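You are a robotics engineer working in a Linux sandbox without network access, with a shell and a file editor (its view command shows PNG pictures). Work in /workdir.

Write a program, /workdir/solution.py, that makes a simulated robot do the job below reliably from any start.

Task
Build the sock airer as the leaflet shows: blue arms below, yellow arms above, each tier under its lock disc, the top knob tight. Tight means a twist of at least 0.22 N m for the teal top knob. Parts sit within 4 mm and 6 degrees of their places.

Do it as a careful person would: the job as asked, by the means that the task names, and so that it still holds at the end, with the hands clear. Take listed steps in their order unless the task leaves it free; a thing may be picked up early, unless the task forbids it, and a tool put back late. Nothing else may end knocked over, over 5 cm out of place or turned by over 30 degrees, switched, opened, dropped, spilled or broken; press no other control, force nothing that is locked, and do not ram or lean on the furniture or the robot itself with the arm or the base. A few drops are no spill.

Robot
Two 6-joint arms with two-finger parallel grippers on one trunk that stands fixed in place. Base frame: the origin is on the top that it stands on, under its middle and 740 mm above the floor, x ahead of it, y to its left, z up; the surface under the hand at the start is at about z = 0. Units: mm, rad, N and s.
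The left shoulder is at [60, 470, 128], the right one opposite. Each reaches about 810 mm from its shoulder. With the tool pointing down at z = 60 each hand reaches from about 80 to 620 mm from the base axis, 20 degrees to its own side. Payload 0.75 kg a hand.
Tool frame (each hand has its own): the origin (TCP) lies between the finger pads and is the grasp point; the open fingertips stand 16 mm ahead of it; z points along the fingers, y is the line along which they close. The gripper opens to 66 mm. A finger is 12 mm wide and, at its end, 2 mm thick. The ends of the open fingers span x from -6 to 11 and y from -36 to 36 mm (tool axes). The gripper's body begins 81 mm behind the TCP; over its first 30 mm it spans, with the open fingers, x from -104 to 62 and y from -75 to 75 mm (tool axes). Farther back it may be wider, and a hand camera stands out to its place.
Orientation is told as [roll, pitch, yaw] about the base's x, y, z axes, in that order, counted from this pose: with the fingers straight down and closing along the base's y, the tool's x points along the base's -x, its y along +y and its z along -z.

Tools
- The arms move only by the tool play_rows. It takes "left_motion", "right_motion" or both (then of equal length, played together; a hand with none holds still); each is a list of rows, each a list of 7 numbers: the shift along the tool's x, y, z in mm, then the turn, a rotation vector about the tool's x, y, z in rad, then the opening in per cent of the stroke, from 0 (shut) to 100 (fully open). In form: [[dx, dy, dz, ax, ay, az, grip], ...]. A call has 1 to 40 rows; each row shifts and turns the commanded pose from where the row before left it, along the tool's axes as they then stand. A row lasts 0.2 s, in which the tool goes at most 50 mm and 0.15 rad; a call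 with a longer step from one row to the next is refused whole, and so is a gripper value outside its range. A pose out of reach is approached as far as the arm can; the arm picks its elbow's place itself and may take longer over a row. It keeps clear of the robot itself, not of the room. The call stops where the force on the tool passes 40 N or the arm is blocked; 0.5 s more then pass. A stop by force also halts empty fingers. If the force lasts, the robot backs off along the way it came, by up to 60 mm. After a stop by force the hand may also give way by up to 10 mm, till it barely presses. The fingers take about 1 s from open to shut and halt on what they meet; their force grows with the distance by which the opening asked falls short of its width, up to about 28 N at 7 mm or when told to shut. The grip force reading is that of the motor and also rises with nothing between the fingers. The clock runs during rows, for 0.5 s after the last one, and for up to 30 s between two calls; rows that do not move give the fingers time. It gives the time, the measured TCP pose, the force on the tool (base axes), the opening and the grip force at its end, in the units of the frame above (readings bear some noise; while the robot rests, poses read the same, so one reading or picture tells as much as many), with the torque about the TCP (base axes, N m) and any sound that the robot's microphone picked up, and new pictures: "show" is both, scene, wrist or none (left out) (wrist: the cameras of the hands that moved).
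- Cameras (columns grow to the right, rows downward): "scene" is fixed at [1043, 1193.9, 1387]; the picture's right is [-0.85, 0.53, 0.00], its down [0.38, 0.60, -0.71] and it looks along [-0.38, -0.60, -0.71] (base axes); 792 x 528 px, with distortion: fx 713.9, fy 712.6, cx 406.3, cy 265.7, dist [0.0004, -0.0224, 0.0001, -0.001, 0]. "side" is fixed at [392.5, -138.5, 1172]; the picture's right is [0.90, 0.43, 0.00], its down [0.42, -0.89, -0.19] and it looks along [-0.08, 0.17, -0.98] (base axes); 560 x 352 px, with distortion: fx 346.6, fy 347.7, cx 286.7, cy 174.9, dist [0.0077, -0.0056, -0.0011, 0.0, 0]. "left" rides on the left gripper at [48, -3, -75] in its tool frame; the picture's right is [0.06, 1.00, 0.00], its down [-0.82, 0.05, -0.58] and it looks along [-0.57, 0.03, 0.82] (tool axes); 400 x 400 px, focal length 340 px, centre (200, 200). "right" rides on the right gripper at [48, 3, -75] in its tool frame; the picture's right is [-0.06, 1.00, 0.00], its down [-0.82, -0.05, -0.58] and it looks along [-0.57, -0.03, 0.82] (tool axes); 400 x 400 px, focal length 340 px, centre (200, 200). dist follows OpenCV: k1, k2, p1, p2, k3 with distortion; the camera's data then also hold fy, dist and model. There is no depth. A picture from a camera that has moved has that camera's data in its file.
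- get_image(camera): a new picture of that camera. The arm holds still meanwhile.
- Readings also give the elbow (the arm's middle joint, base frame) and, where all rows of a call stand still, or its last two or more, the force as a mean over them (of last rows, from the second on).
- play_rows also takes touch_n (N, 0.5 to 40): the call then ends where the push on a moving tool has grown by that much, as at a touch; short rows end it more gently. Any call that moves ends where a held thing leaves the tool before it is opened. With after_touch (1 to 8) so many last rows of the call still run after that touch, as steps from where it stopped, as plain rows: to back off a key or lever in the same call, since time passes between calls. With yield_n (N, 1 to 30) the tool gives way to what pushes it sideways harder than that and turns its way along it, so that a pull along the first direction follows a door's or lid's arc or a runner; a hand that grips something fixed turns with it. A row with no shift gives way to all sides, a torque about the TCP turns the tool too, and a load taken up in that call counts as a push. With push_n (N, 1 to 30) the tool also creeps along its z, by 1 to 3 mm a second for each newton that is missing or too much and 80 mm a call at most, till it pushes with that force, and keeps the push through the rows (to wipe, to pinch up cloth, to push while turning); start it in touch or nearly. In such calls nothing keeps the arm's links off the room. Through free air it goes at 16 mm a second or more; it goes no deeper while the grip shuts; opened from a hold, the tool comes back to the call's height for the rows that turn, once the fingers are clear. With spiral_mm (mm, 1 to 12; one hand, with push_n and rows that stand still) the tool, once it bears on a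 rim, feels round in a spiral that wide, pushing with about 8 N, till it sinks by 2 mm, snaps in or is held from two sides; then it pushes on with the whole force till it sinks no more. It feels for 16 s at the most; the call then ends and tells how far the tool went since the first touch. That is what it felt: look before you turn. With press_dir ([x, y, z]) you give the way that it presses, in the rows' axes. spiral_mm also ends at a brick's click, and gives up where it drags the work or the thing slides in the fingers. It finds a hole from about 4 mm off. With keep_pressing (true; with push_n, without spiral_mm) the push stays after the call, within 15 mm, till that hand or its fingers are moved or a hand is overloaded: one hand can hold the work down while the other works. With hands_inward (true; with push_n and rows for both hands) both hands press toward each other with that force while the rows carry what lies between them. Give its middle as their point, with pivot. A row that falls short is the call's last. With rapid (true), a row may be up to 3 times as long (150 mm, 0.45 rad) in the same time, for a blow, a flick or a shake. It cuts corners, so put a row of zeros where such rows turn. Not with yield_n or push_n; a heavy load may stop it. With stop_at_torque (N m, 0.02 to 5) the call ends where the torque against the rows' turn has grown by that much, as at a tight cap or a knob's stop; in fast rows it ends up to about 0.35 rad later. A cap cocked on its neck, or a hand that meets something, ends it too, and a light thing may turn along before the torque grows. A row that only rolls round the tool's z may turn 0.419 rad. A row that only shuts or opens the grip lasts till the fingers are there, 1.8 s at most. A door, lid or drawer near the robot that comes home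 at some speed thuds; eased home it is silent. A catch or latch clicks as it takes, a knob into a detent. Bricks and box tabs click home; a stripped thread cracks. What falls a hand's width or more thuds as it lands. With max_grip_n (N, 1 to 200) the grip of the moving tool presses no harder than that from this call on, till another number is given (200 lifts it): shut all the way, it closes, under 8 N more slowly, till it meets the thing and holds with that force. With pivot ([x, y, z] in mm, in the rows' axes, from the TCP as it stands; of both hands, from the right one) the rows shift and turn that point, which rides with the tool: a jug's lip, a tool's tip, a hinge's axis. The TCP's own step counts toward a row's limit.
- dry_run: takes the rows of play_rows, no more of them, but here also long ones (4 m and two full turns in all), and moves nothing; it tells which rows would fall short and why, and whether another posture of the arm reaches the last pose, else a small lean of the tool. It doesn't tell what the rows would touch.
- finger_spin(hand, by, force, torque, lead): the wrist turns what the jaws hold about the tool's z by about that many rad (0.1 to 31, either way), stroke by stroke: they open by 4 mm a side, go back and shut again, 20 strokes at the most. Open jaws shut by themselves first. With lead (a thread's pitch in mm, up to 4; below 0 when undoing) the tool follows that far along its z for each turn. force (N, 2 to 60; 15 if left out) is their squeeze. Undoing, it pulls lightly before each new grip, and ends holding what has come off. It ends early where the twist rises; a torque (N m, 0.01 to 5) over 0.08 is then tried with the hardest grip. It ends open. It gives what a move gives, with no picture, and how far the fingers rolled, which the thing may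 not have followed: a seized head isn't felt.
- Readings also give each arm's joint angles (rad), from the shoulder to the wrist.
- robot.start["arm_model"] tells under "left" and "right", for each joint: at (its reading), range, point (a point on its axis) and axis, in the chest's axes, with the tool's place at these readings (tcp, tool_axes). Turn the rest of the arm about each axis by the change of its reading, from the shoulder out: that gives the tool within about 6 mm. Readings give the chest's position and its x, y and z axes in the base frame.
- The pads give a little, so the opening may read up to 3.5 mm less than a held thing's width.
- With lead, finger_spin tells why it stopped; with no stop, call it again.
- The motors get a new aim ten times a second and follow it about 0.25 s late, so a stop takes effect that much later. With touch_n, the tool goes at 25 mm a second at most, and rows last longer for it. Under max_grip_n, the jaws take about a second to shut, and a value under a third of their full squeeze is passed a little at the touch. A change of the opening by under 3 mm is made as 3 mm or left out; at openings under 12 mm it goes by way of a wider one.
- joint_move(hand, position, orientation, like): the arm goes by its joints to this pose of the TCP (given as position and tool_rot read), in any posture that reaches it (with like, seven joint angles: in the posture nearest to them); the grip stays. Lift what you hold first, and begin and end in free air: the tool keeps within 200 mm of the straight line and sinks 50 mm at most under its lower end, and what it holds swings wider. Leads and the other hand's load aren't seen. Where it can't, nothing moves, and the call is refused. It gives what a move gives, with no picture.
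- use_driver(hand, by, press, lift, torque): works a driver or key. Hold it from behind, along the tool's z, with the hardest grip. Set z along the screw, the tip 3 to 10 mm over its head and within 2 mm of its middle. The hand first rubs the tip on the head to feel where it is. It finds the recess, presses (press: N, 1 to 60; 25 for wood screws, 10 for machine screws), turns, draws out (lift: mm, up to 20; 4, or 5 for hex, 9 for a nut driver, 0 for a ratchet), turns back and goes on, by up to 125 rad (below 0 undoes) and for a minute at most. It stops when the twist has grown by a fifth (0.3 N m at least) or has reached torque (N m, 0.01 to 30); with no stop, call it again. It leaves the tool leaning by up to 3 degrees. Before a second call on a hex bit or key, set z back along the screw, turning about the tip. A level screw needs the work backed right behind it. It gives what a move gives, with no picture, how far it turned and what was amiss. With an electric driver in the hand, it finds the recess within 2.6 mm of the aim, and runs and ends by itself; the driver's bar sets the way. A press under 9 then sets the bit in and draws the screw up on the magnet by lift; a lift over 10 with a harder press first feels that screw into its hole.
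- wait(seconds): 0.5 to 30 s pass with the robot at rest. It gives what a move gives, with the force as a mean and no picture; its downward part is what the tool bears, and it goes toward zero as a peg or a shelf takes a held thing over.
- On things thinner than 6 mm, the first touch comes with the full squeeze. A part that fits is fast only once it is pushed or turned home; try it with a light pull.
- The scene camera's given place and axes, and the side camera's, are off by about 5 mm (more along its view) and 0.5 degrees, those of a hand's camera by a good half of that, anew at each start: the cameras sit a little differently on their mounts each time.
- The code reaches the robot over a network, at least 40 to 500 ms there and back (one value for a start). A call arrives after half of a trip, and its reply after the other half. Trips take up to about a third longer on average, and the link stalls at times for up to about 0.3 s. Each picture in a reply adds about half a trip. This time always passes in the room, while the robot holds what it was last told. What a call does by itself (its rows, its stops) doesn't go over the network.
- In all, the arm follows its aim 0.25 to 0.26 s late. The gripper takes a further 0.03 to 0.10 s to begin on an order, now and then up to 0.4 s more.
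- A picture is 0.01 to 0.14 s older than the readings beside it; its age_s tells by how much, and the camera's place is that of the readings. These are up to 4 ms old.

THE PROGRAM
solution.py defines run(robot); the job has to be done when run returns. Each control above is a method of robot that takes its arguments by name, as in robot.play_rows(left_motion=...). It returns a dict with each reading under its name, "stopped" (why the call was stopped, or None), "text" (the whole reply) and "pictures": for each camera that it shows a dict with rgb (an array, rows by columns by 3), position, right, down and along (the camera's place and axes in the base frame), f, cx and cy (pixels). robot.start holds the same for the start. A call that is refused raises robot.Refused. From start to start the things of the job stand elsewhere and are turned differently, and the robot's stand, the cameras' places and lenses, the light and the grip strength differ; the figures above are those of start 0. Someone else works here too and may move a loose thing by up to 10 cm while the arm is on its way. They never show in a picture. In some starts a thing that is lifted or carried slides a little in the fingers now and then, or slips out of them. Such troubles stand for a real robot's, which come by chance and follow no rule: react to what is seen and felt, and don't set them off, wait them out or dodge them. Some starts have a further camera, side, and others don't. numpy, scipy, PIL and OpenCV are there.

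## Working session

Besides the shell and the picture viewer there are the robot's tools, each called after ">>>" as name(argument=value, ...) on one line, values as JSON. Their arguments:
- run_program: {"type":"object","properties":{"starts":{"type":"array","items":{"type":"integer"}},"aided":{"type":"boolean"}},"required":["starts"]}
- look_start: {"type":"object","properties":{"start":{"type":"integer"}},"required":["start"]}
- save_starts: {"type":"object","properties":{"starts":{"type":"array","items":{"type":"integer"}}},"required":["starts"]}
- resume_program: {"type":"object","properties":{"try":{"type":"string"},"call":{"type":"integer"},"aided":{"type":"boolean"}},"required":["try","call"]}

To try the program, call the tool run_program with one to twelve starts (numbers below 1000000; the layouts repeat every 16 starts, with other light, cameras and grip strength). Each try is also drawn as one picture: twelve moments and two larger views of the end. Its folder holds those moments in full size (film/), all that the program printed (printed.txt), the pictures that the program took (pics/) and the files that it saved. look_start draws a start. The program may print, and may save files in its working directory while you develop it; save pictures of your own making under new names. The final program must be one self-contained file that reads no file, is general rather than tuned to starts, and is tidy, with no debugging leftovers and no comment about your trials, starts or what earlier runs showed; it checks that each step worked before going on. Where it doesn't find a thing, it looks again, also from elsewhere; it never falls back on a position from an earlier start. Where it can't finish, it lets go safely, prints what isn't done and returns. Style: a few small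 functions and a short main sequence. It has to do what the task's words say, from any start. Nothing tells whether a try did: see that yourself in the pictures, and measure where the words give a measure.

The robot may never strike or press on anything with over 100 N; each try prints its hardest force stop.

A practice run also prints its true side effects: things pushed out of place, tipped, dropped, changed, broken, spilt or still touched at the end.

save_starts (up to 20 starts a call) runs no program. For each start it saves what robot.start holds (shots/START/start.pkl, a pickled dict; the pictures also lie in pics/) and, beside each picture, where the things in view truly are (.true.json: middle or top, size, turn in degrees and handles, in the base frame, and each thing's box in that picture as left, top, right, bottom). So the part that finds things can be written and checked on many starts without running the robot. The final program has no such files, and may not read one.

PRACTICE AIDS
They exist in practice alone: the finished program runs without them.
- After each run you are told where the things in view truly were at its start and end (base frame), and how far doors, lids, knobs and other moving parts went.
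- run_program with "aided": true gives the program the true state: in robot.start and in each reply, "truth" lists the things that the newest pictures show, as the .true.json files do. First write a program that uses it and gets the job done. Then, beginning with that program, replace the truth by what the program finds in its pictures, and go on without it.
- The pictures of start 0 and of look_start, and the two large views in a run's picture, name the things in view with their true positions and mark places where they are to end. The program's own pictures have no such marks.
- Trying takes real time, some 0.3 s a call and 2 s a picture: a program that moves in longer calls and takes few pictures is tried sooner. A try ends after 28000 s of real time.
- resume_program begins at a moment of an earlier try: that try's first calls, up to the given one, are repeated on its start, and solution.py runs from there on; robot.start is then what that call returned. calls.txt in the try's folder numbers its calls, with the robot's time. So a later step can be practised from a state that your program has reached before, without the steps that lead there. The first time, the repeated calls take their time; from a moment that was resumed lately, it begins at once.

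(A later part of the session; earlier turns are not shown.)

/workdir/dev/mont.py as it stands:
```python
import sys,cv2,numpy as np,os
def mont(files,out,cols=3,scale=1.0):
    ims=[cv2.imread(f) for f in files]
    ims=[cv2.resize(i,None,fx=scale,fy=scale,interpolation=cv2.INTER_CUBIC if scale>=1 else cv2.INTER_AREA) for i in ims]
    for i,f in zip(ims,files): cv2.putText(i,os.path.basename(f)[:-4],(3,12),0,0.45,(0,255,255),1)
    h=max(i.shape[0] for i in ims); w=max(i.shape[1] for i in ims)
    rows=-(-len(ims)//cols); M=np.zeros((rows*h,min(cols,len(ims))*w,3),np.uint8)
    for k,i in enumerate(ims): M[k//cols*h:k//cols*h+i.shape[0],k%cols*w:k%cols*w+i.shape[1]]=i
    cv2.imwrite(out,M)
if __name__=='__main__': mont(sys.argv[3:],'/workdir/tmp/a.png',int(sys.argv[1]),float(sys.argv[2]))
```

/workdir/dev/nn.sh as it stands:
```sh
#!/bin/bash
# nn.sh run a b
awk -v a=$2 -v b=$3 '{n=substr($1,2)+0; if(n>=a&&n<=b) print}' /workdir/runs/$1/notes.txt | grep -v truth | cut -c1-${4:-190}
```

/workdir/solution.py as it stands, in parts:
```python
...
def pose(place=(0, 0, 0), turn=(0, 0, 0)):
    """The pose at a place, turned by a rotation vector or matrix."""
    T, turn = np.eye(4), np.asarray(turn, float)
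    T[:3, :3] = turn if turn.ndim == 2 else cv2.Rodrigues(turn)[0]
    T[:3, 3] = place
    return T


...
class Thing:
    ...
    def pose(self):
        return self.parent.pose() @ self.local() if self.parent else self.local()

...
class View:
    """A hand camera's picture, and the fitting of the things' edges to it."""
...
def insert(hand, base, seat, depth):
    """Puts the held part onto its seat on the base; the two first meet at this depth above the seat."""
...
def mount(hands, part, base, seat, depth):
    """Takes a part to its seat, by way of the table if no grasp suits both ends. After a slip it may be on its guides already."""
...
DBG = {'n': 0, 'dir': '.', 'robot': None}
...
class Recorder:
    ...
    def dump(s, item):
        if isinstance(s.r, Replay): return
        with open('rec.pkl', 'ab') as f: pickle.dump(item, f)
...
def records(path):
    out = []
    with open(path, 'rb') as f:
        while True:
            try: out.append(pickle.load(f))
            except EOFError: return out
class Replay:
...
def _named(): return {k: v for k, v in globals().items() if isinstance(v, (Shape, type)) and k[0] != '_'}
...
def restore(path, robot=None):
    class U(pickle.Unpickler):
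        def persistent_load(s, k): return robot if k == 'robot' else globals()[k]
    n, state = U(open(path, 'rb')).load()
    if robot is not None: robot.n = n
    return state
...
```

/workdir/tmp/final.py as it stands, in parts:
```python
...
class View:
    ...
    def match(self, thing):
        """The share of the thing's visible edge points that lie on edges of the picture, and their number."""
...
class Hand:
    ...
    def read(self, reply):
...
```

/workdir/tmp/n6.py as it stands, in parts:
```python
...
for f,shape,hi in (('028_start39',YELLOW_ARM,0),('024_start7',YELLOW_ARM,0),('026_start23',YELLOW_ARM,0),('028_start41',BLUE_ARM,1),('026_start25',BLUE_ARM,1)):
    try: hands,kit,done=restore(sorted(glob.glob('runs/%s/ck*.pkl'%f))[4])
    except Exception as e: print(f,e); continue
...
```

```bash
cd /workdir/runs/030_start39 && python ../../dev/mont.py 3 0.6 v0769_left.jpg v0783_left.jpg v0809_left.jpg v0813_right.jpg v0827_left.jpg v0766_left.jpg; cd ../..; bash dev/nn.sh 030_start39 783 895 150 | grep -v "see \|reach [0-9]\|LOCATE" | tail -32
```

```text
[789]    >> ['stopped in row 4 (left hand): the force on the tool passed its limit at 46 N (the readings are from after the stop); the commanded pose 
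[789] TROUBLE the left hand met something
[791] GONE knob [344.35 188.15 131.2 ]
[806] FOUND [151.54 307.18   1.43] 2.76459346586555
[813] PLAN knob left 1.2416699742795572 [-8.31 -2.23 18.89] 29.99999999999999 [0.84 0.22 0.5 ]
[820] at grasp left t 2062.7 [159.97 309.25  21.6 ] err [ 0.22 -0.53  0.76] [-0.12  0.19 -0.14] F [1.4 0.1 1.4] T [ 0.04  0.06 -0.06] w 47.0
[822] lifted left t 2066.6 [159.86 309.82  65.35]  F [ 0.  -0.6 -3. ] T [-0.07 -0.06  0.05] w 32.8
[823] HOLD knob [ 0.32 -0.03  0.27] [-0.02 -0.   -0.04]
[823] peek [-30.   0.   0.] 1.0
[827] HOLD knob [-0.09 -0.03 -0.02] [0.02 0.05 0.03]
[827] TROUBLE the short pole is not where it was
[837] set down left t 2123.4 [409.47 127.37  51.78] err [11.55 -0.67 32.79] [-1.64 -1.32  2.88] F [ 5.5 -1.  35.5] T [ 1.52  1.39 -0.41] w 32.8
[840] TROUBLE the knob is not where it was put
[842] GONE knob [408.4  118.72   0.  ]
[862] FOUND [459.79  23.51   2.79] 1.5469124363185214
[868] PLAN knob left 1.1201352301004004 [-2.23 -8.31 18.89] 29.99999999999999 [0.22 0.84 0.5 ]
[875] at grasp left t 2248.6 [458.57  30.19  21.7 ] err [ 0.46  0.   -0.03] [-0.   -0.02  0.21] F [ 0.6 -0.8  0.8] T [ 0.05  0.05 -0.06] w 46.8
[877] lifted left t 2252.2 [455.95  30.85  63.76]  F [ 0.8 -0.6 -2.8] T [-0.06 -0.04  0.06] w 32.8
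[878] HOLD knob [-0.23  0.08 -0.02] [-0.01 -0.01 -0.02]
[878] peek [-30.   0.   0.] 1.0
[882] HOLD knob [-0.06 -0.03  0.03] [0.01 0.01 0.02]
[884]    stage 24 [ 0.72  0.05 -0.98]
[885]    stage 18 [ 0.79  0.27 -0.39]
[887]    stage 12.5 [ 0.21 -0.23 -0.48]
[888]    stage 4.0 [-0.95  0.04  0.39] [ 0.3 -5.4  2.7]
[889]    stage -3.0 [-0.3  -0.65  0.45] [ 0.4 -4.9  3.1]
[889] SEATED knob -2.5485746280332364 0
[889] swing 40.0 -35.0
[891] stroke 62.84422675997216 None [ 0.05 -0.02  5.07] [ 1.  -3.9  2.9] [ 0.09 -0.01  0.02] 32.5
[892]    >> ['heard: thud, thud, thud']
[893]    >> ['heard: thud, thud, thud, thud']
[894] TROUBLE lost hold of the knob
```

View /workdir/tmp/a.png

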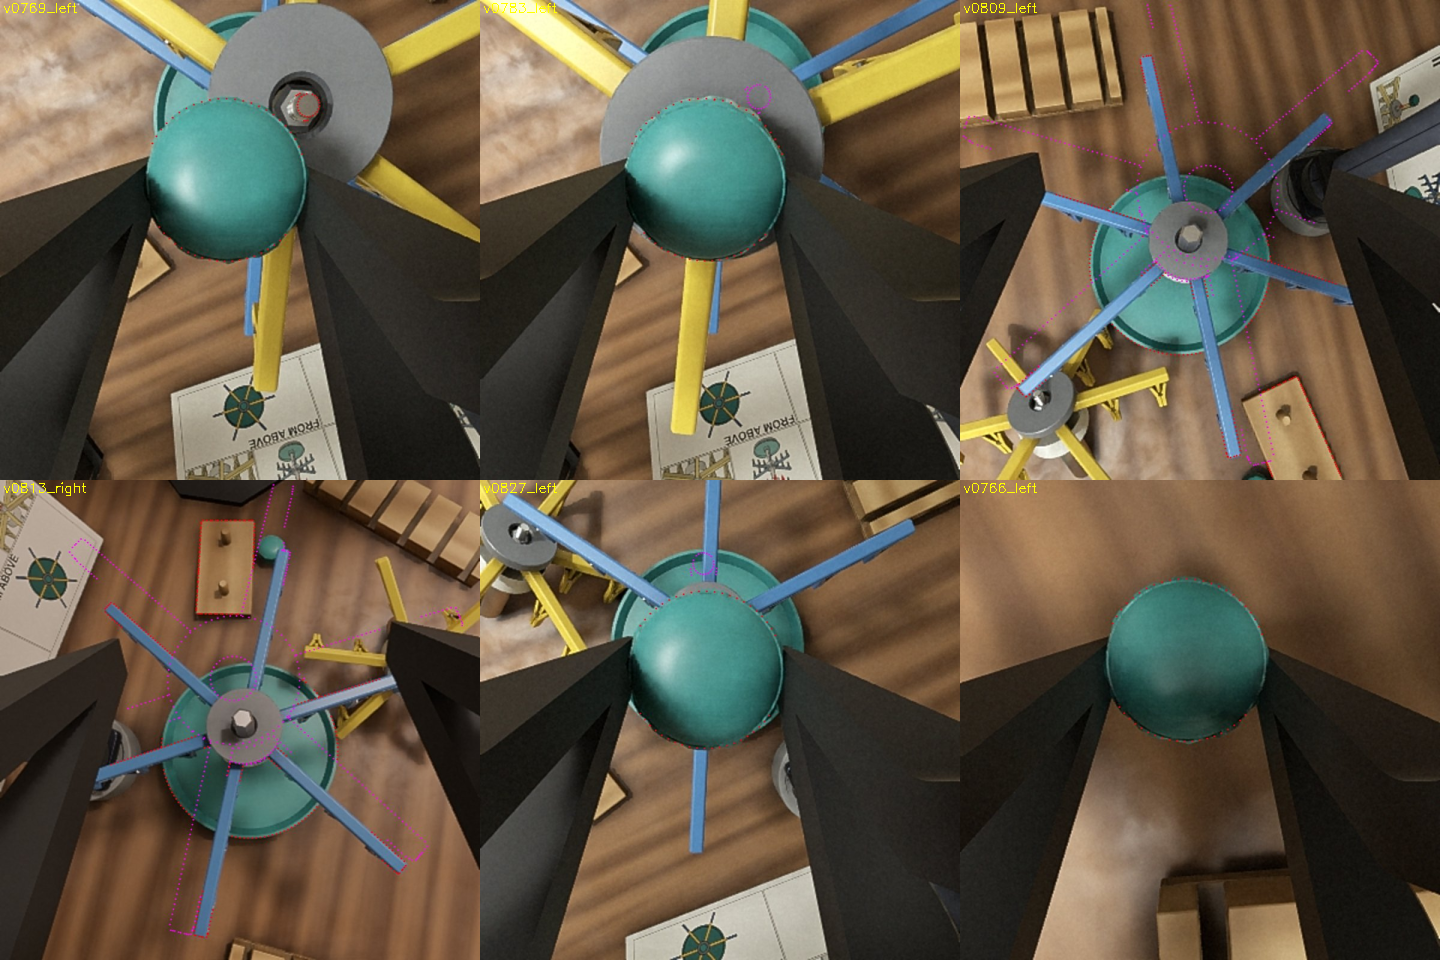

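```bash
cd /workdir && cat > tmp/k1.py <<'E'
import sys,re,glob
for d in sorted(glob.glob('runs/%s_start*'%sys.argv[1]),key=lambda d:int(d.split('start')[1])):
    L=open(d+'/notes.txt').read().split('\n')
    i=[k for k,l in enumerate(L) if 'PLAN knob' in l]
    if not i: continue
    out=[]; ns=0; last=None
    for l in L[i[0]:]:
        m=re.match(r'\[(\d+)\] +(.*)',l)
        if not m: continue
        t=m[2]; v=[float(x) for x in re.findall(r'-?\d+\.\d*|-?\d+',t)]
        if t.startswith('HOLD knob') and (abs(v[4])>2 or abs(v[2])>1 or abs(v[0])>1): out.append('hold(%.0f,%.0f,%.0fd)'%(v[0],v[2],v[4]))
        if t.startswith('stage 12.5'): out.append('| [%s] %.1f'%(m[1],v[0]+v[3]))
        elif t.startswith('stage') and len(v)>5: out.append('%.1f(%.0f)'%(v[0]+v[3],v[0]))
        if t.startswith('WRIGGLE'): out.append('w%.1f(%.0f)'%(v[0]+v[3],v[0]))
        if t.startswith('SEATED knob'): out.append('SEAT')
        if t.startswith('TROUBLE'): out.append('\n      !'+t[8:]+' n=%d %s'%(ns,last)); ns=0
        if t.startswith('stroke'): ns+=1; last=round(v[0])
    print(d[5:],' '.join(out),'n=%d'%ns,last)
E
python tmp/k1.py 030; python tmp/k1.py 028
```

```text
030_start32 | [671] 14.2 3.9(4) 1.1(-3) SEAT n=33 2222
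030_start35 hold(2,-3,-5d) 35.4(35) 28.3(27) 19.3(19) 0.3(-1) -0.4(-3) 23.6(23) 15.0(15) 7.3(7) -1.3(-3) 71.2(71) 63.5(63) 56.8(55) 34.6(35) 10.7(15) -0.8(-3) 17.2(18) 5.3(9) 1.3(-3) 1.3(-3) 16.2(18) 8.4(8) 1.5(0) -0.3(-3) 18.1(17) 9.5(9) 1.8(1) 0.1(-3) 18.1(18) 9.0(10) 2.8(1) 1.5(-3) 17.2(18) 7.8(9) 1.8(-0) 1.6(-3) 19.5(18) 10.3(10) 6.4(2) w0.0(0) -0.1(-3) 36.9(36) 26.4(28) 18.1(18) 1.2(-2) 0.7(-3) 26.3(26) 18.4(18) 9.3(10) 0.1(-3) 51.1(52) 42.7(43) 22.6(23) 1.9(3) -2.3(-3) 18.4(17) 7.7(9) 1.1(-0) -0.8(-3) 18.2(18) 10.8(10) 2.2(2) 2.1(-3) 15.5(17) 6.5(8) 2.3(-3) 17.0(18) 10.3(9) 0.2(1) -0.6(-3) 17.0(17) 9.2(9) 1.0(1) 0.3(-3) 17.2(17) 9.1(9) 1.2(1) 0.9(-3) 18.3(17) 10.4(9) 1.9(1) -0.6(-3) | [757] 12.5 4.5(4) 2.0(-3) SEAT n=36 2233
030_start39 hold(2,-1,9d) | [776] 13.7 9.6(4) w9.1(4) w8.7(3) w3.8(3) 
      !the short pole is not where it was n=0 None 
      !the left hand met something n=0 None 
      !the left hand met something n=0 None 
      !the short pole is not where it was n=0 None 
      !the knob is not where it was put n=0 None | [887] 12.0 4.4(4) -2.5(-3) SEAT 
      !lost hold of the knob n=1 63 
      !the knob is not where it was n=0 63 
      !no way to move the knob n=0 63 
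      !no way to move the knob n=0 63 
      !no way to move the knob n=0 63 n=0 63
030_start41 34.8(34) 26.0(26) 6.9(6) -0.5(-3) 23.3(23) 15.2(15) 6.2(7) -2.4(-3) 
      !the hub is not where it was n=0 None 70.5(71) 62.3(62) 54.1(54) 30.4(34) 9.4(10) -0.7(-3) 16.6(17) 9.2(9) 0.8(1) 0.6(-3) 16.2(18) 9.3(8) 1.1(0) 0.1(-3) 18.2(18) 9.8(10) 1.7(2) 0.4(-3) 16.0(16) 8.0(8) 0.7(-3) 15.4(18) 5.5(7) 0.5(-3) 15.1(16) 7.1(7) 1.1(-3) 36.1(36) 27.7(28) 18.8(20) -0.0(-1) 0.0(-3) 25.7(26) 17.1(18) 8.9(9) 0.5(-3) 
      !the hub has slipped out n=0 None 
      !lost hold of the hub n=0 None 53.5(53) 45.2(45) 38.6(37) 16.5(17) -1.4(-3) 17.5(16) 8.2(8) 0.2(0) 0.0(-3) 20.2(16) w19.9(14) w19.8(14) w19.2(14) 19.6(15) 19.7(7) w19.4(14) w12.3(13) 7.5(4) 4.0(-3) w-0.3(-2) 14.2(16) 4.7(6) 1.9(-3) 16.5(17) 8.0(8) 0.5(-0) 0.4(-3) 17.4(18) 9.2(9) 1.1(1) 0.4(-3) 17.3(17) 9.1(9) 0.8(1) 0.6(-3) 16.4(17) 8.8(8) -0.2(-3) hold(6,-5,-21d) 
      !no place to look from n=0 None hold(6,-5,-21d) 
      !no place to look from n=0 None hold(-1,1,-5d) | [843] 12.3 6.4(4) 6.1(-3) w6.0(0) w5.7(-0) w5.8(-0) | [857] 12.1 5.5(4) 5.7(-3) w5.8(-0) w5.9(-0) w5.7(-0) | [870] 11.8 5.7(4) 5.5(-3) w5.8(-0) w5.5(-0) w5.6(-0) | [884] 11.6 5.5(4) 5.5(-3) w5.8(-0) w5.2(-0) w5.2(-1) 
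      !the knob does not go in n=0 None hold(-3,3,-5d) | [932] 11.5 4.9(4) 5.1(-3) w5.2(-1) w5.3(-1) w5.2(-1) | [946] 11.6 4.8(4) 5.0(-3) w4.7(-1) w6.8(-1) w7.5(1) | [958] 12.3 4.8(4) 4.9(-3) w4.5(-1) w4.9(-2) w4.8(-1) | [971] 10.7 4.9(3) 4.9(-3) w4.7(-1) w4.9(-1) w5.3(-1) 
      !the knob does not go in n=0 None hold(-3,2,-5d) | [1019] 11.3 5.4(3) 5.2(-3) w5.4(-1) w5.2(-1) w5.6(-1) | [1032] 9.8 6.2(2) 6.1(-3) w5.7(0) w6.5(-0) w6.0(0) hold(0,3,-3d) | [1047] 11.1 3.6(3) 3.4(-3) w3.1(-3) w3.0(-3) w3.0(-3) | [1061] 9.7 3.5(2) 3.1(-3) w3.2(-3) w3.0(-3) w3.5(-3) 
      !the knob does not go in n=0 None | [1110] 11.5 3.1(4) 3.0(-3) SEAT n=39 2223
030_start43 | [740] 11.6 3.4(4) 1.6(-3) SEAT n=35 2242
030_start44 | [656] 12.5 3.6(4) 1.4(-3) SEAT n=34 2205
030_start45 hold(-3,3,-6d) | [685] 12.6 4.7(4) 4.4(-3) w4.2(-2) w4.0(-2) w3.9(-2) | [697] 12.3 4.8(4) 4.3(-3) w4.0(-2) w4.0(-2) w3.9(-2) | [709] 11.2 4.2(3) 4.0(-3) w3.5(-2) w3.5(-2) w3.5(-2) | [721] 12.6 4.8(4) 4.0(-3) w3.7(-2) w3.6(-2) w3.7(-2) 
      !the knob does not go in n=0 None hold(-2,3,-5d) | [756] 12.1 4.0(4) 3.4(-3) w3.1(-3) w2.9(-3) 2.8(-3) SEAT 
      !lost hold of the knob n=1 123 hold(-3,4,-6d) | [818] 10.9 4.8(3) 4.6(-3) w4.5(-1) w4.4(-2) w4.3(-2) | [833] 12.5 5.2(4) 4.5(-3) w4.1(-2) w3.1(-2) w3.1(-3) hold(-0,0,-4d) | [860] -0.0 -0.1(-3) SEAT 
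      !the knob does not get tight n=0 123 hold(-3,1,-17d) 
      !no place to look from n=0 123 
      !the knob is not where it was n=0 123 hold(6,-4,-22d) 
      !no place to look from n=0 123 hold(6,-3,-21d) 
      !no place to look from n=0 123 hold(5,-3,-22d) 
      !no place to look from n=0 123 hold(-3,4,-5d) | [1043] 12.8 5.4(4) 5.2(-3) w5.1(-1) w5.0(-1) w5.0(-1) | [1056] 12.8 5.3(4) 5.2(-3) w4.9(-1) w4.0(-1) w4.0(-2) hold(-0,0,-3d) | [1074] 11.7 4.8(4) 4.6(-3) w4.2(-1) w3.4(-2) w3.2(-3) | [1101] -6.3 -8.6(-3) SEAT 
      !the knob does not get tight n=0 123 
      !the knob is not where it was n=0 123 n=0 123
030_start46 hold(2,-2,4d) 35.1(36) 26.6(27) 17.6(19) -0.6(-2) -0.8(-3) 23.6(24) 14.5(16) 5.6(6) -2.0(-3) 71.0(71) 62.8(63) 52.5(55) 33.1(32) | [217] 10.6 -1.7(-3) 17.1(17) 8.3(9) 1.6(0) 1.1(-3) 16.7(17) 8.9(9) 2.1(1) 1.5(-3) 17.4(18) 9.3(9) 1.2(1) -0.3(-3) 18.1(18) 8.9(10) 1.5(1) 0.8(-3) 17.5(17) 6.5(9) 0.5(-2) 0.3(-3) 17.2(16) 8.5(8) 0.3(0) -0.0(-3) 35.9(35) 28.0(27) 19.2(19) 0.5(-1) -0.2(-3) 23.6(24) 14.3(16) -0.8(-3) 52.6(53) 44.4(45) 35.3(36) 14.2(15) -1.5(-3) 18.9(17) 9.3(9) 0.8(1) 0.9(-3) 16.0(16) 6.2(8) 0.6(-3) 15.6(16) 7.4(8) 1.7(-3) 17.9(18) 8.8(10) 1.5(1) 0.2(-3) 15.7(16) 6.4(8) 0.4(-3) 15.6(16) 7.0(8) 0.4(-3) 16.2(17) 8.4(8) -1.1(-3) hold(-1,1,-6d) | [673] 12.7 5.5(4) 5.7(-3) w5.2(-0) w5.1(-1) w5.0(-1) | [688] 12.7 5.4(4) 5.3(-3) w4.9(-1) w4.8(-1) w4.9(-1) | [700] 12.1 5.0(4) 5.5(-3) w4.8(-0) w4.8(-1) w4.8(-1) | [712] 12.7 5.2(4) 4.8(-3) w4.9(-1) w4.6(-1) w4.5(-1) 
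      !the knob does not go in n=0 None | [751] 12.6 3.7(4) 2.3(-3) SEAT n=21 2249
030_start47 
      !no free way for the left hand n=0 None | [707] 12.3 4.1(4) 2.1(-3) SEAT n=19 2251
030_start48 hold(1,-2,-0d) | [642] 12.8 3.8(4) 2.3(-3) SEAT n=33 2226
030_start49 34.7(34) 25.7(26) 17.2(18) -0.3(-3) -0.5(-3) 23.6(24) 15.1(16) 7.1(7) -0.6(-3) 72.6(71) 61.6(63) 52.5(54) 33.3(32) | [190] 12.3 -0.9(-3) 
      !the blue arm has slipped out n=0 None 
      !the blue arm is not where it was n=0 None 
      !the blue arm is not where it was n=0 None 
      !the blue arm is not where it was n=0 None 
      !the blue arm is not where it was n=0 None 
      !the blue arm is not where it was n=0 None 19.5(16) 9.0(8) 1.6(0) 0.4(-3) 17.7(17) 6.3(9) 0.8(-2) -0.4(-3) 15.5(17) 7.9(8) 1.4(-3) 18.8(18) 10.7(10) 1.9(2) 0.1(-3) 17.3(17) 9.1(9) 1.4(1) 0.8(-3) 18.8(18) 6.3(10) 0.3(-2) 0.1(-3) 35.8(36) 27.6(28) 20.7(20) 1.5(-0) 1.4(-3) 
      !lost hold of the short pole n=0 None 26.0(26) 19.2(18) 10.8(10) -1.4(-3) 52.1(52) 44.7(44) 35.4(36) 15.9(15) -1.7(-3) 17.5(18) 9.1(10) 1.2(1) 0.6(-3) 16.4(17) 8.5(8) 1.0(0) 0.9(-3) 18.5(18) 10.2(10) 3.7(2) 2.9(-3) 
      !the left hand met something n=0 None 
      !no place to put the yellow arm n=0 None 
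      !no place to put the yellow arm n=0 None 
      !the yellow arm is not where it was put n=0 None 
      !the yellow arm is not where it was n=0 None 
      !the yellow arm has slipped out n=0 None 
      !the yellow arm is not where it was n=0 None 
      !the yellow arm is not where it was put n=0 None 
      !the yellow arm is not where it was n=0 None 
      !the yellow arm is not where it was n=0 None n=0 None
030_start50 hold(1,-1,-1d) 33.4(34) 26.5(25) 6.7(5) 0.2(-3) 24.1(23) 15.7(15) 6.7(7) -0.4(-3) 70.8(71) 62.3(63) 54.2(54) 34.6(34) 11.0(14) -1.0(-3) 19.1(17) 8.5(9) 0.7(0) 0.4(-3) 19.5(18) 11.7(10) 2.6(2) 0.3(-3) 17.8(18) 10.1(10) 5.7(2) 0.3(-3) 19.1(18) 10.3(10) 2.5(2) -0.3(-3) 18.4(17) 9.1(9) 0.2(1) -0.0(-3) 16.7(15) 7.6(7) 0.4(-3) 36.0(36) 27.9(28) 21.5(20) 0.5(-0) 0.5(-3) 25.1(24) 14.4(16) 0.4(-3) 52.9(53) 44.6(45) 36.4(37) 17.3(16) -1.6(-3) 16.4(17) 7.9(8) 0.3(-0) 0.1(-3) 16.1(17) 8.2(8) 1.4(0) 1.2(-3) 15.6(16) 7.9(8) 1.0(-3) 17.3(17) 10.2(9) 1.3(1) -0.3(-3) 18.6(18) 9.4(10) 1.0(1) 0.1(-3) 16.8(17) 9.2(9) 1.1(1) 0.5(-3) 16.2(16) 8.5(8) -1.2(-3) | [667] 11.7 3.3(4) 2.2(-3) SEAT n=36 2222
028_start27 | [764] 11.7 2.8(4) 1.2(-3) SEAT n=35 2231
028_start31 | [681] 12.3 4.8(4) 1.5(-3) SEAT n=34 2235
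028_start33 34.2(36) 26.0(26) 17.3(18) -0.1(-3) -0.5(-3) 23.6(24) 16.0(16) 8.3(8) -2.6(-3) 
      !lost hold of the hub n=0 None 71.4(71) 61.4(63) 53.1(53) 31.5(33) 10.3(12) -0.5(-3) 20.1(18) 9.5(10) 2.0(2) 0.5(-3) 21.4(18) 20.5(10) w22.1(14) w21.7(16) w20.3(16) 21.3(17) 21.2(9) w20.9(15) w16.6(15) 10.8(7) 3.8(-3) w0.8(-2) 18.3(17) 10.4(9) 5.5(1) 1.3(-3) 17.1(18) 7.5(9) 2.1(-0) 1.7(-3) 16.6(18) 8.7(9) 2.4(1) 0.4(-3) 
      !cannot see the hub n=0 None 
      !cannot see the hub n=0 None 18.4(16) 9.6(8) 1.1(-3) 34.7(36) 25.4(27) 15.5(17) 0.7(-3) 25.4(26) 17.3(17) 8.8(9) 1.7(-3) 52.3(52) 45.0(44) 36.2(36) 19.2(16) -2.0(-3) 18.8(18) 8.8(10) 0.8(1) 0.5(-3) 16.4(17) 8.6(8) 1.1(0) 0.9(-3) 17.6(18) 11.7(10) 2.6(2) 2.0(-3) 15.4(16) 6.7(7) 0.6(-3) 16.6(17) 8.1(9) 0.6(0) 0.5(-3) 19.5(17) 10.9(9) 1.5(1) 0.2(-3) 17.9(18) 10.6(10) 2.7(2) -1.4(-3) | [760] 12.7 4.3(4) 1.2(-3) SEAT n=43 2373
028_start34 34.4(36) 25.8(26) 16.4(18) -0.7(-3) 23.2(23) 11.9(15) 4.4(4) 0.8(-3) 
      !the hub has slipped out n=0 None 70.9(71) 62.2(63) 53.4(54) 34.1(33) 12.1(13) -1.4(-3) 16.9(18) 9.0(9) 1.9(1) 0.2(-3) 17.7(16) 9.6(8) 1.4(0) 1.0(-3) 17.9(18) 10.0(10) 1.8(2) 0.9(-3) 16.6(17) 9.1(8) 2.0(0) 1.2(-3) 
      !the blue arm has not stayed on its seat n=0 None 17.2(18) 10.4(9) 1.8(1) 1.4(-3) 17.1(16) 7.8(8) 1.2(-0) 1.0(-3) 35.8(36) 28.6(28) 19.5(20) 1.0(-0) 0.6(-3) 25.0(25) 17.5(17) 8.9(9) 0.6(-3) 50.9(52) 42.0(43) 21.4(22) 0.1(1) -1.8(-3) 14.1(15) 6.3(6) 1.2(-3) 16.6(16) 7.3(8) 1.3(-1) 0.7(-3) 14.7(16) 3.8(7) 2.5(-3) 17.7(18) 9.5(10) 2.0(2) 0.8(-3) 14.7(17) 5.9(7) 0.4(-3) 17.5(18) 10.0(10) 0.9(2) 0.7(-3) 16.8(18) 9.9(9) -0.5(1) -1.4(-3) | [664] 10.9 3.5(3) 1.9(-3) SEAT n=36 2218
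028_start35 hold(3,-4,3d) 35.5(35) 27.2(27) 19.0(19) -0.2(-1) -0.6(-3) 24.0(23) 16.5(15) 9.2(7) -1.4(-3) 72.1(71) 62.8(63) 54.9(55) 36.0(35) 14.1(15) -1.6(-3) 
      !the blue arm has slipped out n=0 None 15.3(15) 7.2(7) 1.2(-3) 16.9(17) 9.6(9) 2.1(1) -0.3(-3) 18.6(18) 10.1(10) 1.4(2) 1.2(-3) 18.3(18) 9.9(10) 3.8(2) -0.8(-3) 17.8(18) 9.1(10) 2.4(1) 0.8(-3) 19.5(18) 11.9(10) 2.4(2) 0.7(-3) 36.3(36) 27.0(28) 18.3(19) 0.9(-2) 0.5(-3) 26.4(26) 18.1(18) 10.4(10) 1.3(-3) 53.0(53) 45.6(45) 37.3(37) 26.9(17) w21.0(21) 5.8(1) w1.2(-0) 0.9(-3) 19.1(18) 9.9(10) 1.8(2) -0.4(-3) 19.1(18) 10.2(10) 2.1(2) 0.9(-3) 20.1(18) 19.4(10) w14.8(13) 8.2(5) 1.2(-3) 
      !the yellow arm has slipped out n=0 None 
      !the yellow arm has slipped out n=0 None 
      !no place to look from n=0 None 
      !the yellow arm is not where it was put n=0 None 
      !no way to move the yellow arm n=0 None 
      !no way to move the yellow arm n=0 None 
      !no way to move the yellow arm n=0 None n=0 None
028_start36 35.9(36) 27.0(28) 19.2(19) 0.3(-1) -0.4(-3) 25.1(24) 16.2(16) 8.8(8) -1.6(-3) 71.8(71) 62.7(63) 55.0(55) 37.2(35) 12.9(15) -0.5(-3) 22.2(17) w13.5(16) 0.8(6) 1.2(-3) 20.3(18) 8.1(10) 1.7(0) 1.2(-3) 17.8(18) 8.4(10) 2.0(0) 0.7(-3) 17.4(18) 8.7(9) 2.1(1) 1.4(-3) 16.6(18) 7.4(9) 1.2(-1) 1.2(-3) 17.6(18) 10.1(10) 3.3(2) 1.4(-3) 
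      !the lock disc is not where it was n=0 None 35.9(36) 27.4(28) 19.1(20) -0.1(-1) -0.4(-3) 25.8(26) 16.0(18) 6.2(8) 0.4(-3) 52.7(53) 44.4(45) 36.4(36) 16.9(16) -1.9(-3) 17.2(18) 10.0(9) 1.5(1) 0.2(-3) 19.2(18) 10.7(10) 3.3(2) 0.6(-3) 21.7(18) 21.3(10) w21.4(15) w14.8(15) 6.9(7) 0.7(-3) 17.2(18) 8.9(9) 1.5(1) 0.1(-3) 18.3(17) 10.4(9) 2.3(1) 0.6(-3) 17.4(18) 9.6(9) 1.8(1) -0.4(-3) 18.0(17) 10.4(9) 2.0(1) -1.5(-3) | [759] 12.3 3.6(4) 2.1(-3) SEAT n=36 2260
028_start37 35.2(35) 26.7(27) 19.1(19) 0.7(-1) -0.1(-3) 22.8(24) 14.7(15) 7.5(7) -1.5(-3) 69.1(70) 60.4(61) 39.5(40) 19.8(19) 1.7(-1) -0.8(-3) 16.2(16) 8.5(8) 1.6(-3) 19.3(18) 10.7(10) 2.2(2) 1.6(-3) 17.6(18) 9.4(10) 1.8(1) 1.5(-3) 16.1(18) 7.7(8) 1.8(-0) 0.9(-3) 16.9(18) 9.2(9) 5.2(1) 0.4(-3) 16.2(18) 6.0(8) 1.6(-2) 1.4(-3) 36.0(36) 27.9(28) 17.5(20) -0.0(-2) -0.2(-3) 25.0(26) 16.0(17) 7.0(8) -0.3(-3) 52.1(52) 44.3(44) 36.5(36) 16.1(16) -0.7(-3) 19.0(18) 9.3(10) 1.4(1) 0.2(-3) 19.0(18) 11.1(10) 2.5(2) 0.4(-3) 17.9(17) 8.3(9) 0.6(0) 0.4(-3) 17.4(18) 8.0(9) 0.3(0) 0.1(-3) 17.4(18) 10.0(9) 1.1(1) -0.2(-3) 16.9(17) 9.7(9) 1.1(1) 0.6(-3) 17.6(18) 10.2(10) 2.4(2) -1.4(-3) | [713] 12.4 3.9(4) 1.6(-3) SEAT n=35 2218
028_start38 37.7(35) 29.2(27) 21.6(19) 1.1(-1) 0.0(-3) 23.6(23) 16.9(15) 7.6(7) 0.4(-3) 70.3(71) 62.9(62) 54.2(54) 34.4(34) 12.1(14) 0.0(-3) 18.5(18) 9.0(10) 2.3(1) 1.4(-3) 16.6(18) 8.2(9) 2.4(0) 1.6(-3) 18.2(18) 11.0(10) 2.6(2) 2.2(-3) 18.4(18) 10.3(10) 3.4(2) 1.8(-3) 17.4(18) 9.6(9) 3.2(1) 2.5(-3) 14.6(15) 7.1(7) 2.0(-3) 34.0(35) 26.6(26) 5.0(6) 0.1(-3) 24.9(25) 16.6(17) 7.9(9) 0.3(-3) 
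      !the hub is not where it was n=0 None 53.2(53) 44.6(45) 35.7(37) 14.6(16) 1.8(-3) 20.2(17) 9.2(9) 1.2(1) 1.0(-3) 16.3(16) 7.8(8) 0.4(-0) 0.2(-3) 18.6(17) 10.0(9) 1.0(1) -0.1(-3) 19.2(18) 8.8(10) 0.9(1) -0.1(-3) 17.4(17) 9.2(9) 3.4(1) 0.5(-3) 18.3(18) 8.8(10) 1.1(1) 0.8(-3) 16.6(17) 8.9(8) 0.6(0) -0.8(-3) 
      !no free way for the left hand n=0 None | [807] 12.7 4.2(4) 2.1(-3) SEAT n=18 2268
028_start41 35.1(36) 26.9(27) 18.8(19) -0.1(-1) -0.2(-3) 23.4(23) 15.0(15) 3.9(7) -3.0(-3) 70.8(71) 63.6(63) 54.8(55) 35.4(35) 15.6(15) -1.5(-3) 20.2(17) 15.0(9) w10.8(9) 10.7(1) w10.8(5) w10.2(5) 16.1(16) 6.5(8) -0.8(-3) 16.5(18) 8.0(8) 0.4(0) 0.0(-3) 18.9(18) 9.7(10) 4.2(2) 0.1(-3) 17.5(17) 9.8(9) 0.7(1) 0.2(-3) 19.9(18) 8.5(10) 1.5(0) 0.6(-3) 
      !the blue arm has slipped out n=0 None 19.4(17) 5.9(9) 1.2(-2) 1.2(-3) 35.2(35) 29.9(27) 20.7(19) 0.7(-1) 0.6(-3) 24.6(25) 22.2(17) w17.1(16) 0.1(-3) 53.4(52) 44.1(44) 37.0(36) 22.3(16) w14.9(16) 3.0(-3) w-1.8(-3) -1.7(-3) 19.4(18) 11.8(10) 1.6(2) 0.1(-3) 16.8(17) 9.3(9) 1.2(1) 0.4(-3) 18.5(18) 10.2(10) 2.4(2) 2.2(-3) 
      !the yellow arm has slipped out n=0 None 
      !no way to move the yellow arm n=0 None 
      !no way to move the yellow arm n=0 None 
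      !no way to move the yellow arm n=0 None 
      !no way to move the yellow arm n=0 None 
      !no way to move the yellow arm n=0 None 
      !the yellow arm has slipped out n=0 None n=0 None
028_start42 33.7(34) 25.2(26) 4.4(5) -1.0(-3) 23.9(24) 15.5(16) 7.6(8) -2.3(-3) 72.2(71) 64.5(63) 55.0(55) 35.8(35) 16.1(15) -1.6(-3) 17.5(18) 11.9(10) 0.8(2) -0.5(-3) 18.8(17) 10.0(9) 1.3(1) -0.2(-3) 19.5(18) 13.2(10) 3.6(2) -0.9(-3) 18.5(17) 9.6(9) 1.8(1) 1.5(-3) 14.9(16) 2.1(7) 0.8(-3) 14.2(14) 4.9(6) 1.2(-3) 37.9(36) 28.6(28) 21.0(20) 0.3(0) -1.2(-3) 26.9(26) 17.7(18) 10.0(10) 2.1(-3) 52.1(52) 44.6(44) 36.1(36) 14.7(16) -1.1(-3) 18.9(18) 9.1(10) 1.1(1) 1.0(-3) 18.1(18) 9.4(10) 2.0(1) 1.4(-3) 19.9(18) 11.0(10) 1.4(2) 0.4(-3) 17.0(18) 10.0(9) 0.7(1) -0.4(-3) 16.9(16) 8.3(8) 1.8(0) 1.2(-3) 17.8(17) 8.8(9) 1.5(1) 1.3(-3) 17.4(18) 11.4(9) 1.8(1) -0.4(-3) | [715] 13.1 4.1(4) 2.4(-3) SEAT n=34 2217
```

```bash
cd /workdir; for s in 32 39 41 43 44 45 46 47 48 50; do echo "== $s $(grep -A14 'PLAN knob' runs/030_start$s/notes.txt | head -1 | cut -c1-80)"; awk '/PLAN knob/{f=1} f&&/see .*knob|HOLD knob|lifted/{print; n++} n>=8{exit}' runs/030_start$s/notes.txt | sed -E 's/see (left|right) //; s/ t [0-9.]+ \[.*\] w/ w/' | tr '\n' ' ' | cut -c1-330; echo; done
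```

```text
== 32 [652] PLAN knob left 0.8557504611816458 [ 2.23  8.31 18.89] 29.99999999999999 [-
[655] knob(0.78,64,0.7mm,0.0d) [658] knob(0.69,64,0.6mm,0.0d) [658] knob(0.68,64,0.3mm,0.0d) [662] lifted left w 32.9 [663] knob(0.79,44,0.1mm,0.0d) [663] HOLD knob [ 0.08 -0.02 -0.02] [-0.   -0.   -0.01] [666] knob(0.84,44,0.0mm,0.0d) [666] HOLD knob [ 0.01  0.01 -0.02] [-0.    0.   -0.01] 

== 39 [753] PLAN knob left 0.8776343005546308 [ 4.3   7.45 18.89] 29.99999999999999 [-
[757] knob(0.71,64,1.0mm,0.0d) [757] knob(0.72,64,1.1mm,0.0d) [761] knob(0.74,64,1.0mm,0.0d) [761] knob(0.75,64,0.3mm,0.0d) [765] lifted left w 32.1 [766] knob(0.72,44,0.2mm,0.0d) [766] knob(0.95,44,3.6mm,9.4d) [766] HOLD knob [ 2.12 -0.13 -1.24] [-0.05  9.38 -0.08] 

== 41 [115] PLAN knob left 0.1910955377126276 [ 5.04 -0.   21.3 ] 10.000000000000197 [
[118] knob(0.69,65,0.3mm,0.1d) [118] knob(0.71,65,0.3mm,0.1d) [120] knob(0.73,67,0.2mm,0.1d) [120] knob(0.71,68,0.2mm,0.1d) [124] lifted left w 32.4 [125] knob(0.77,44,0.4mm,0.1d) [125] HOLD knob [-0.31  0.06 -0.23] [0.03 0.05 0.02] [134] knob(0.75,65,0.5mm,0.0d) 

== 43 [721] PLAN knob left 0.8518146268502456 [ 8.31 -2.23 18.89] 29.99999999999999 [-
[724] knob(0.81,64,0.6mm,0.0d) [728] knob(0.81,64,0.7mm,0.0d) [732] lifted left w 31.3 [733] knob(0.89,44,0.1mm,0.1d) [733] HOLD knob [0.13 0.01 0.08] [ 0.   -0.07  0.01] [736] knob(0.85,44,0.0mm,0.1d) [736] HOLD knob [-0.01  0.   -0.02] [-0.01 -0.06 -0.01] [919] knob(0.94,52,0.3mm,0.1d) lock disc(1.00,53,0.4mm,0.1d) 

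== 44 [636] PLAN knob left 0.8632524895616427 [ 4.3  -7.45 18.89] 29.99999999999999 [-
[640] knob(0.83,64,2.3mm,0.0d) [642] knob(0.84,64,0.2mm,0.0d) [646] lifted left w 32.8 [647] knob(0.86,43,0.2mm,0.0d) [647] HOLD knob [ 0.1   0.1  -0.05] [ 0.02 -0.    0.03] [651] knob(0.76,42,0.1mm,0.0d) [651] HOLD knob [ 0.02 -0.02 -0.05] [-0.    0.03 -0.  ] [819] knob(0.93,55,1.3mm,0.2d) knob(0.93,55,1.3mm,0.2d) 

== 45 [665] PLAN knob left 1.3213169506495104 [-1.7  -2.95 21.89] 29.99999999999999 [-
[668] knob(0.76,62,1.8mm,0.1d) [671] knob(0.73,69,0.3mm,0.0d) [671] knob(0.74,70,0.3mm,0.4d) [675] lifted left w 33.0 [676] knob(0.55,43,0.2mm,0.2d) [676] knob(0.94,46,5.1mm,6.0d) [676] HOLD knob [-2.98  0.26  2.76] [-0.11 -6.    0.22] [679] knob(0.85,46,0.6mm,0.4d) 

== 46 [96] PLAN knob right 0.2143079041564055 [ 1.3  -4.87 21.3 ] 10.00000000000005 [-
[99] knob(0.67,66,1.0mm,0.0d) [99] knob(0.66,66,1.5mm,0.1d) [101] knob(0.74,67,0.9mm,0.1d) [101] knob(0.68,67,0.2mm,0.1d) [105] lifted right w 30.6 [106] knob(0.69,42,0.3mm,0.1d) [106] knob(0.84,42,3.0mm,3.5d) [106] HOLD knob [ 1.65 -0.16 -1.99] [-0.21  3.51 -0.1 ] 

== 47 [678] PLAN knob left 0.8505143065841924 [ 6.08 -6.08 18.89] 29.99999999999999 [-
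[684] knob(0.92,61,3.8mm,0.5d) [687] knob(0.96,57,1.5mm,0.6d) [690] knob(0.83,59,2.5mm,0.7d) [692] knob(0.83,57,1.9mm,0.9d) [694] knob(0.90,69,0.5mm,0.9d) [698] lifted left w 30.6 [699] knob(0.97,39,0.4mm,0.7d) [699] HOLD knob [0.07 0.35 0.13] [ 0.08 -0.66 -0.09] 

== 48 [620] PLAN knob left 0.8344588485477079 [ 2.23  8.31 18.89] 29.99999999999999 [-
[623] knob(0.75,64,1.0mm,0.0d) [623] knob(0.64,64,0.7mm,0.0d) [626] knob(0.71,64,0.3mm,0.0d) [626] knob(0.71,64,0.3mm,0.0d) [631] lifted left w 32.8 [632] knob(0.73,44,0.2mm,0.0d) [632] knob(0.98,44,1.8mm,0.1d) [632] HOLD knob [ 0.61  0.01 -1.7 ] [-0.01 -0.14 -0.02] 

== 50 [73] PLAN knob right 0.21697147727984867 [-5.04  0.   21.3 ] 10.000000000000012 
[75] knob(0.76,67,1.2mm,0.0d) [77] knob(0.76,68,0.6mm,0.0d) [81] lifted right w 31.0 [82] knob(0.71,41,0.3mm,0.1d) [82] knob(0.91,43,1.6mm,1.0d) [82] HOLD knob [ 1.11  0.18 -1.28] [-0.25 -1.   -0.17] [92] knob(0.77,66,1.1mm,0.1d) [106] lifted right w 41.2 
```

```bash
cd /workdir && cat > tmp/k2.py <<'E'
import sys; sys.path.insert(0,'/workdir')
import solution as S, cv2, numpy as np
out=[]
for run,n,box in (('030_start45',671,None),('030_start45',676,None),('030_start39',761,None),('030_start39',766,None),('030_start41',120,None),('030_start44',819,None)):
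    R=S.records('runs/%s/rec.pkl'%run); R=[r for r in R if not isinstance(r[2],str)]
    p=list(R[n][2]['pictures'].values())[0]['rgb']; f=p.astype(float)+1
    m=((f[...,1]>1.3*f[...,0])&(f[...,2]<1.15*f[...,1])&(f[...,1]>50)).astype(np.uint8)
    k,lab,st,c=cv2.connectedComponentsWithStats(cv2.morphologyEx(m,cv2.MORPH_OPEN,np.ones((5,5))))
    i=1+np.argmax([st[j,4]/(st[j,2]*st[j,3])*(50<st[j,2]<170)*min(1,st[j,4]/3000) for j in range(1,k)]); x,y=c[i].astype(int)
    im=cv2.getRectSubPix(p,(170,170),(float(x),float(y))); im=(255*(im/255.)**0.6).astype(np.uint8)
    out.append(cv2.resize(im[...,::-1],None,fx=2.7,fy=2.7,interpolation=cv2.INTER_CUBIC))
cv2.imwrite('tmp/a.png',np.vstack([np.hstack(out[:3]),np.hstack(out[3:])]))
E
python tmp/k2.py
```

```text
(no output)
```

View /workdir/tmp/a.png

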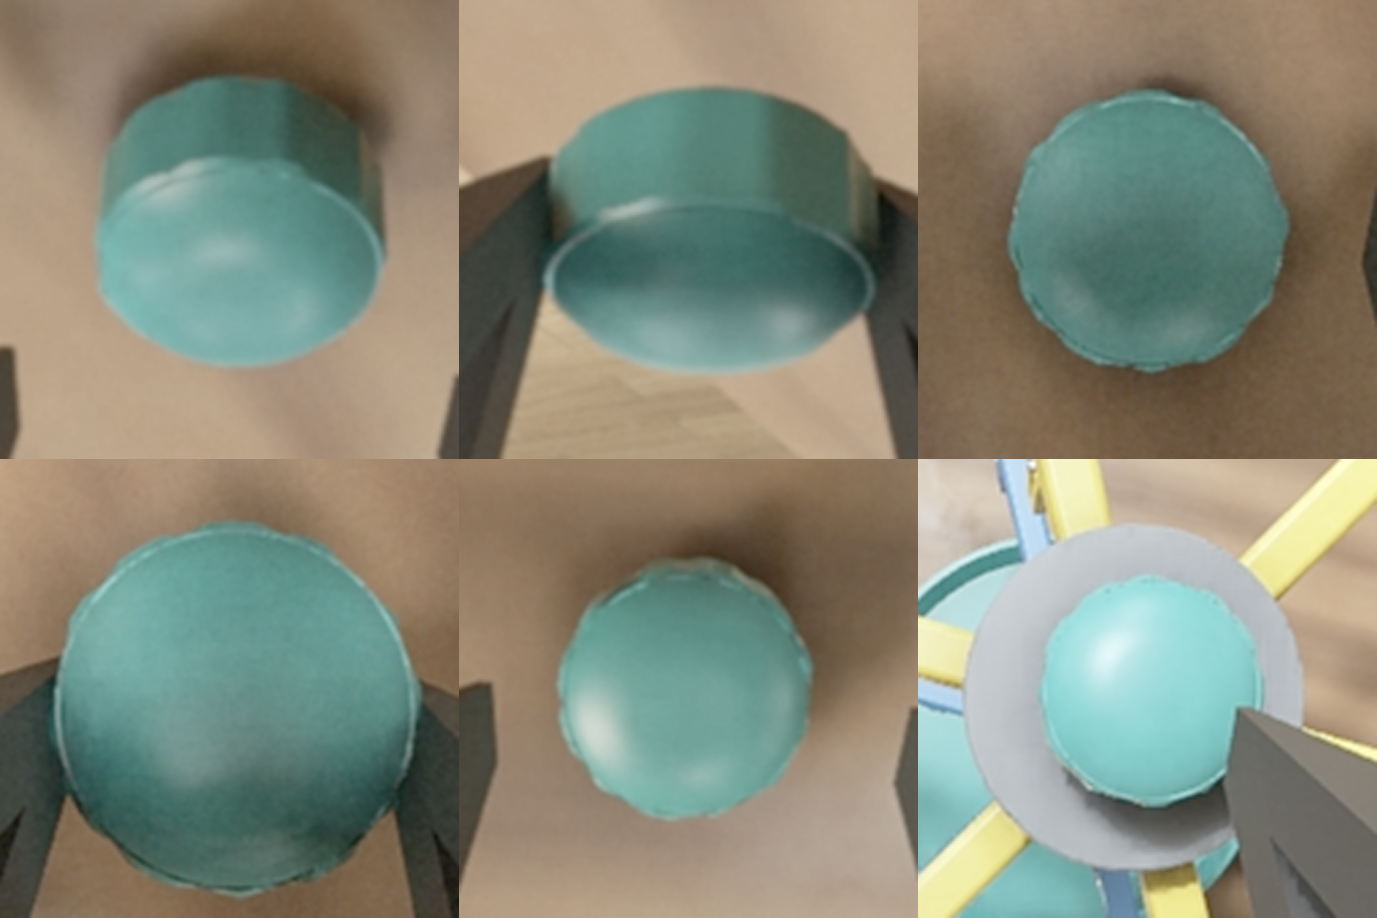

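```bash
cd /workdir && cat dev/snapc.py; cat dev/holdw.py | head -30
```

```text
"""snapc.py RUN calls...: replays a run and saves (view, part, doubt, wide, about) at the first confirm after each of these calls"""
import sys,os,pickle,types
run=sys.argv[1]; want=set(map(int,sys.argv[2:])); d='/workdir/runs/'+run; out='/workdir/tmp/snap/'+run; os.makedirs(out,exist_ok=True); os.chdir(out)
S=types.ModuleType('solution'); sys.modules['solution']=S; exec(compile(open(d+'/solution.py').read(),'solution.py','exec'),S.__dict__)
S.View.see=S._see; S.note=lambda *a:None; S.checkpoint=lambda s:None
def save(tag,state):
    names = {id(v): k for k, v in S._named().items()}
    class P(pickle.Pickler):
        def persistent_id(s, o): return 'robot' if o is S.DBG['robot'] else names.get(id(o))
    with open('%s%04d.pkl'%(tag,S.DBG['robot'].n),'wb') as f: P(f).dump((S.DBG['robot'].n,state))
cf=S.confirm
def confirm(view,part,*how):
    n=S.DBG['robot'].n
    if n in want:
        want.discard(n); save('conf',(view,part,how,S.DBG['robot'].truth))
        if not want: raise SystemExit('saved')
    return cf(view,part,*how)
S.confirm=confirm
try: S.run(S.Replay(d+'/rec.pkl'))
except BaseException as e: print(run,type(e),e)
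import sys; sys.path.insert(0,'/workdir/dev')
from holdt import *
import time
ims=[]
for f in sorted(sum([glob.glob('tmp/snap/%s'%a) for a in sys.argv[1:]],[])):
    hand,view,truth=load(f); part=hand.held; was=part.local(); t=time.process_time()
    if os.environ.get("ONLY","") not in part.name: continue
    tt=true_tilt(part,truth); ok=measure_hold(hand,view); score=view.match(part)
    e=inv(was@part.hold)@part.local()@part.hold
    if os.environ.get("ONLY") or score[0]<0.78 or not ok or gap(e,np.eye(4))[0]>2.2 or gap(e,np.eye(4))[1]>3*DEG:
        print(f[18:20],f[-8:-4],part.name,tt,ok,'%.2f %d'%score,e[:3,3],turn_of(e)/DEG,'%.1fs'%(time.process_time()-t),flush=True)
        im=overlay(view,[(part,(0,0,255))],1); cv2.putText(im,f[18:20]+'/'+f[-8:-4],(5,20),0,0.6,(0,255,255),2); ims.append(im)
while len(ims)%4: ims.append(0*ims[0])
cv2.imwrite('tmp/a.png',np.vstack([np.hstack(ims[i:i+4]) for i in range(0,len(ims),4)][:5]))
```

```bash
cd /workdir && cat > dev/snapk.py <<'E'
"""snapk.py RUN name: replays the steps for that part from their checkpoints and saves the state at each confirm of it"""
import sys,os,pickle,types,glob
run=sys.argv[1]; d='/workdir/runs/'+run; out='/workdir/tmp/snap/'+run; os.makedirs(out,exist_ok=True); os.chdir(out)
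S=types.ModuleType('solution'); sys.modules['solution']=S; exec(compile(open(d+'/solution.py').read(),'solution.py','exec'),S.__dict__)
S.View.see=S._see; S.note=lambda *a:None; S.checkpoint=lambda s:None
def save(tag,state):
    names = {id(v): k for k, v in S._named().items()}
    class P(pickle.Pickler):
        def persistent_id(s, o): return 'robot' if o is S.DBG['robot'] else names.get(id(o))
    with open('%s%04d.pkl'%(tag,S.DBG['robot'].n),'wb') as f: P(f).dump((S.DBG['robot'].n,state))
cf=S.confirm; left=[int(sys.argv[3]) if len(sys.argv)>3 else 4]
def confirm(view,part,*how):
    if part.name==sys.argv[2]:
        save(sys.argv[2].replace(' ','_'),(view,part,how,S.DBG['robot'].truth)); left[0]-=1
        if not left[0]: raise SystemExit('saved')
    return cf(view,part,*how)
S.confirm=confirm
rp=S.Replay(d+'/rec.pkl'); robot=S.Recorder(rp)
for f in sorted(glob.glob(d+'/ck*.pkl')):
    hands,kit,done=S.restore(f,robot)
    if done==19: break
ok=[k for k,r in enumerate(rp.L) if not isinstance(r[2],str)]; rp.i=ok[robot.n]
try: S.mount(hands,kit[S.KNOB][0],kit[S.SHORT_POLE][0],S.pose(132*S.Z),14)
except BaseException as e: print(run,type(e).__name__,e,robot.n)
E
for s in 32 35 39 41 43 44 45 46 47 48 50; do echo 030_start$s; done | xargs -P2 -I{} python dev/snapk.py {} knob; for s in 27 31 33 34 36 37 38 42; do echo 028_start$s; done | xargs -P2 -I{} python dev/snapk.py {} knob | cut -c1-70;  ls tmp/snap/*/knob*.pkl | wc -l
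```

```text
030_start32 SystemExit replay ends at 655: play_rows 654
030_start35 SystemExit replay ends at 741: play_rows 740
030_start41 Trouble no place to look from 783
030_start39 SystemExit replay ends at 769: play_rows 768
030_start43 SystemExit saved 736
030_start44 SystemExit saved 651
030_start45 SystemExit saved 679
030_start46 SystemExit saved 666
030_start48 SystemExit replay ends at 635: get_image 634
030_start50 SystemExit saved 660
030_start47 Trouble no free way for the left hand 678
028_start27 SystemExit saved 760
028_start33 SystemExit saved 756
028_start34 SystemExit replay ends at 660: play_rows 659
028_start36 SystemExit saved 753
028_start37 SystemExit replay ends at 708: get_image 707
028_start31 SystemExit saved 674
028_start42 SystemExit replay ends at 696: play_rows 695
028_start38 Trouble no free way for the left hand 772
51
```

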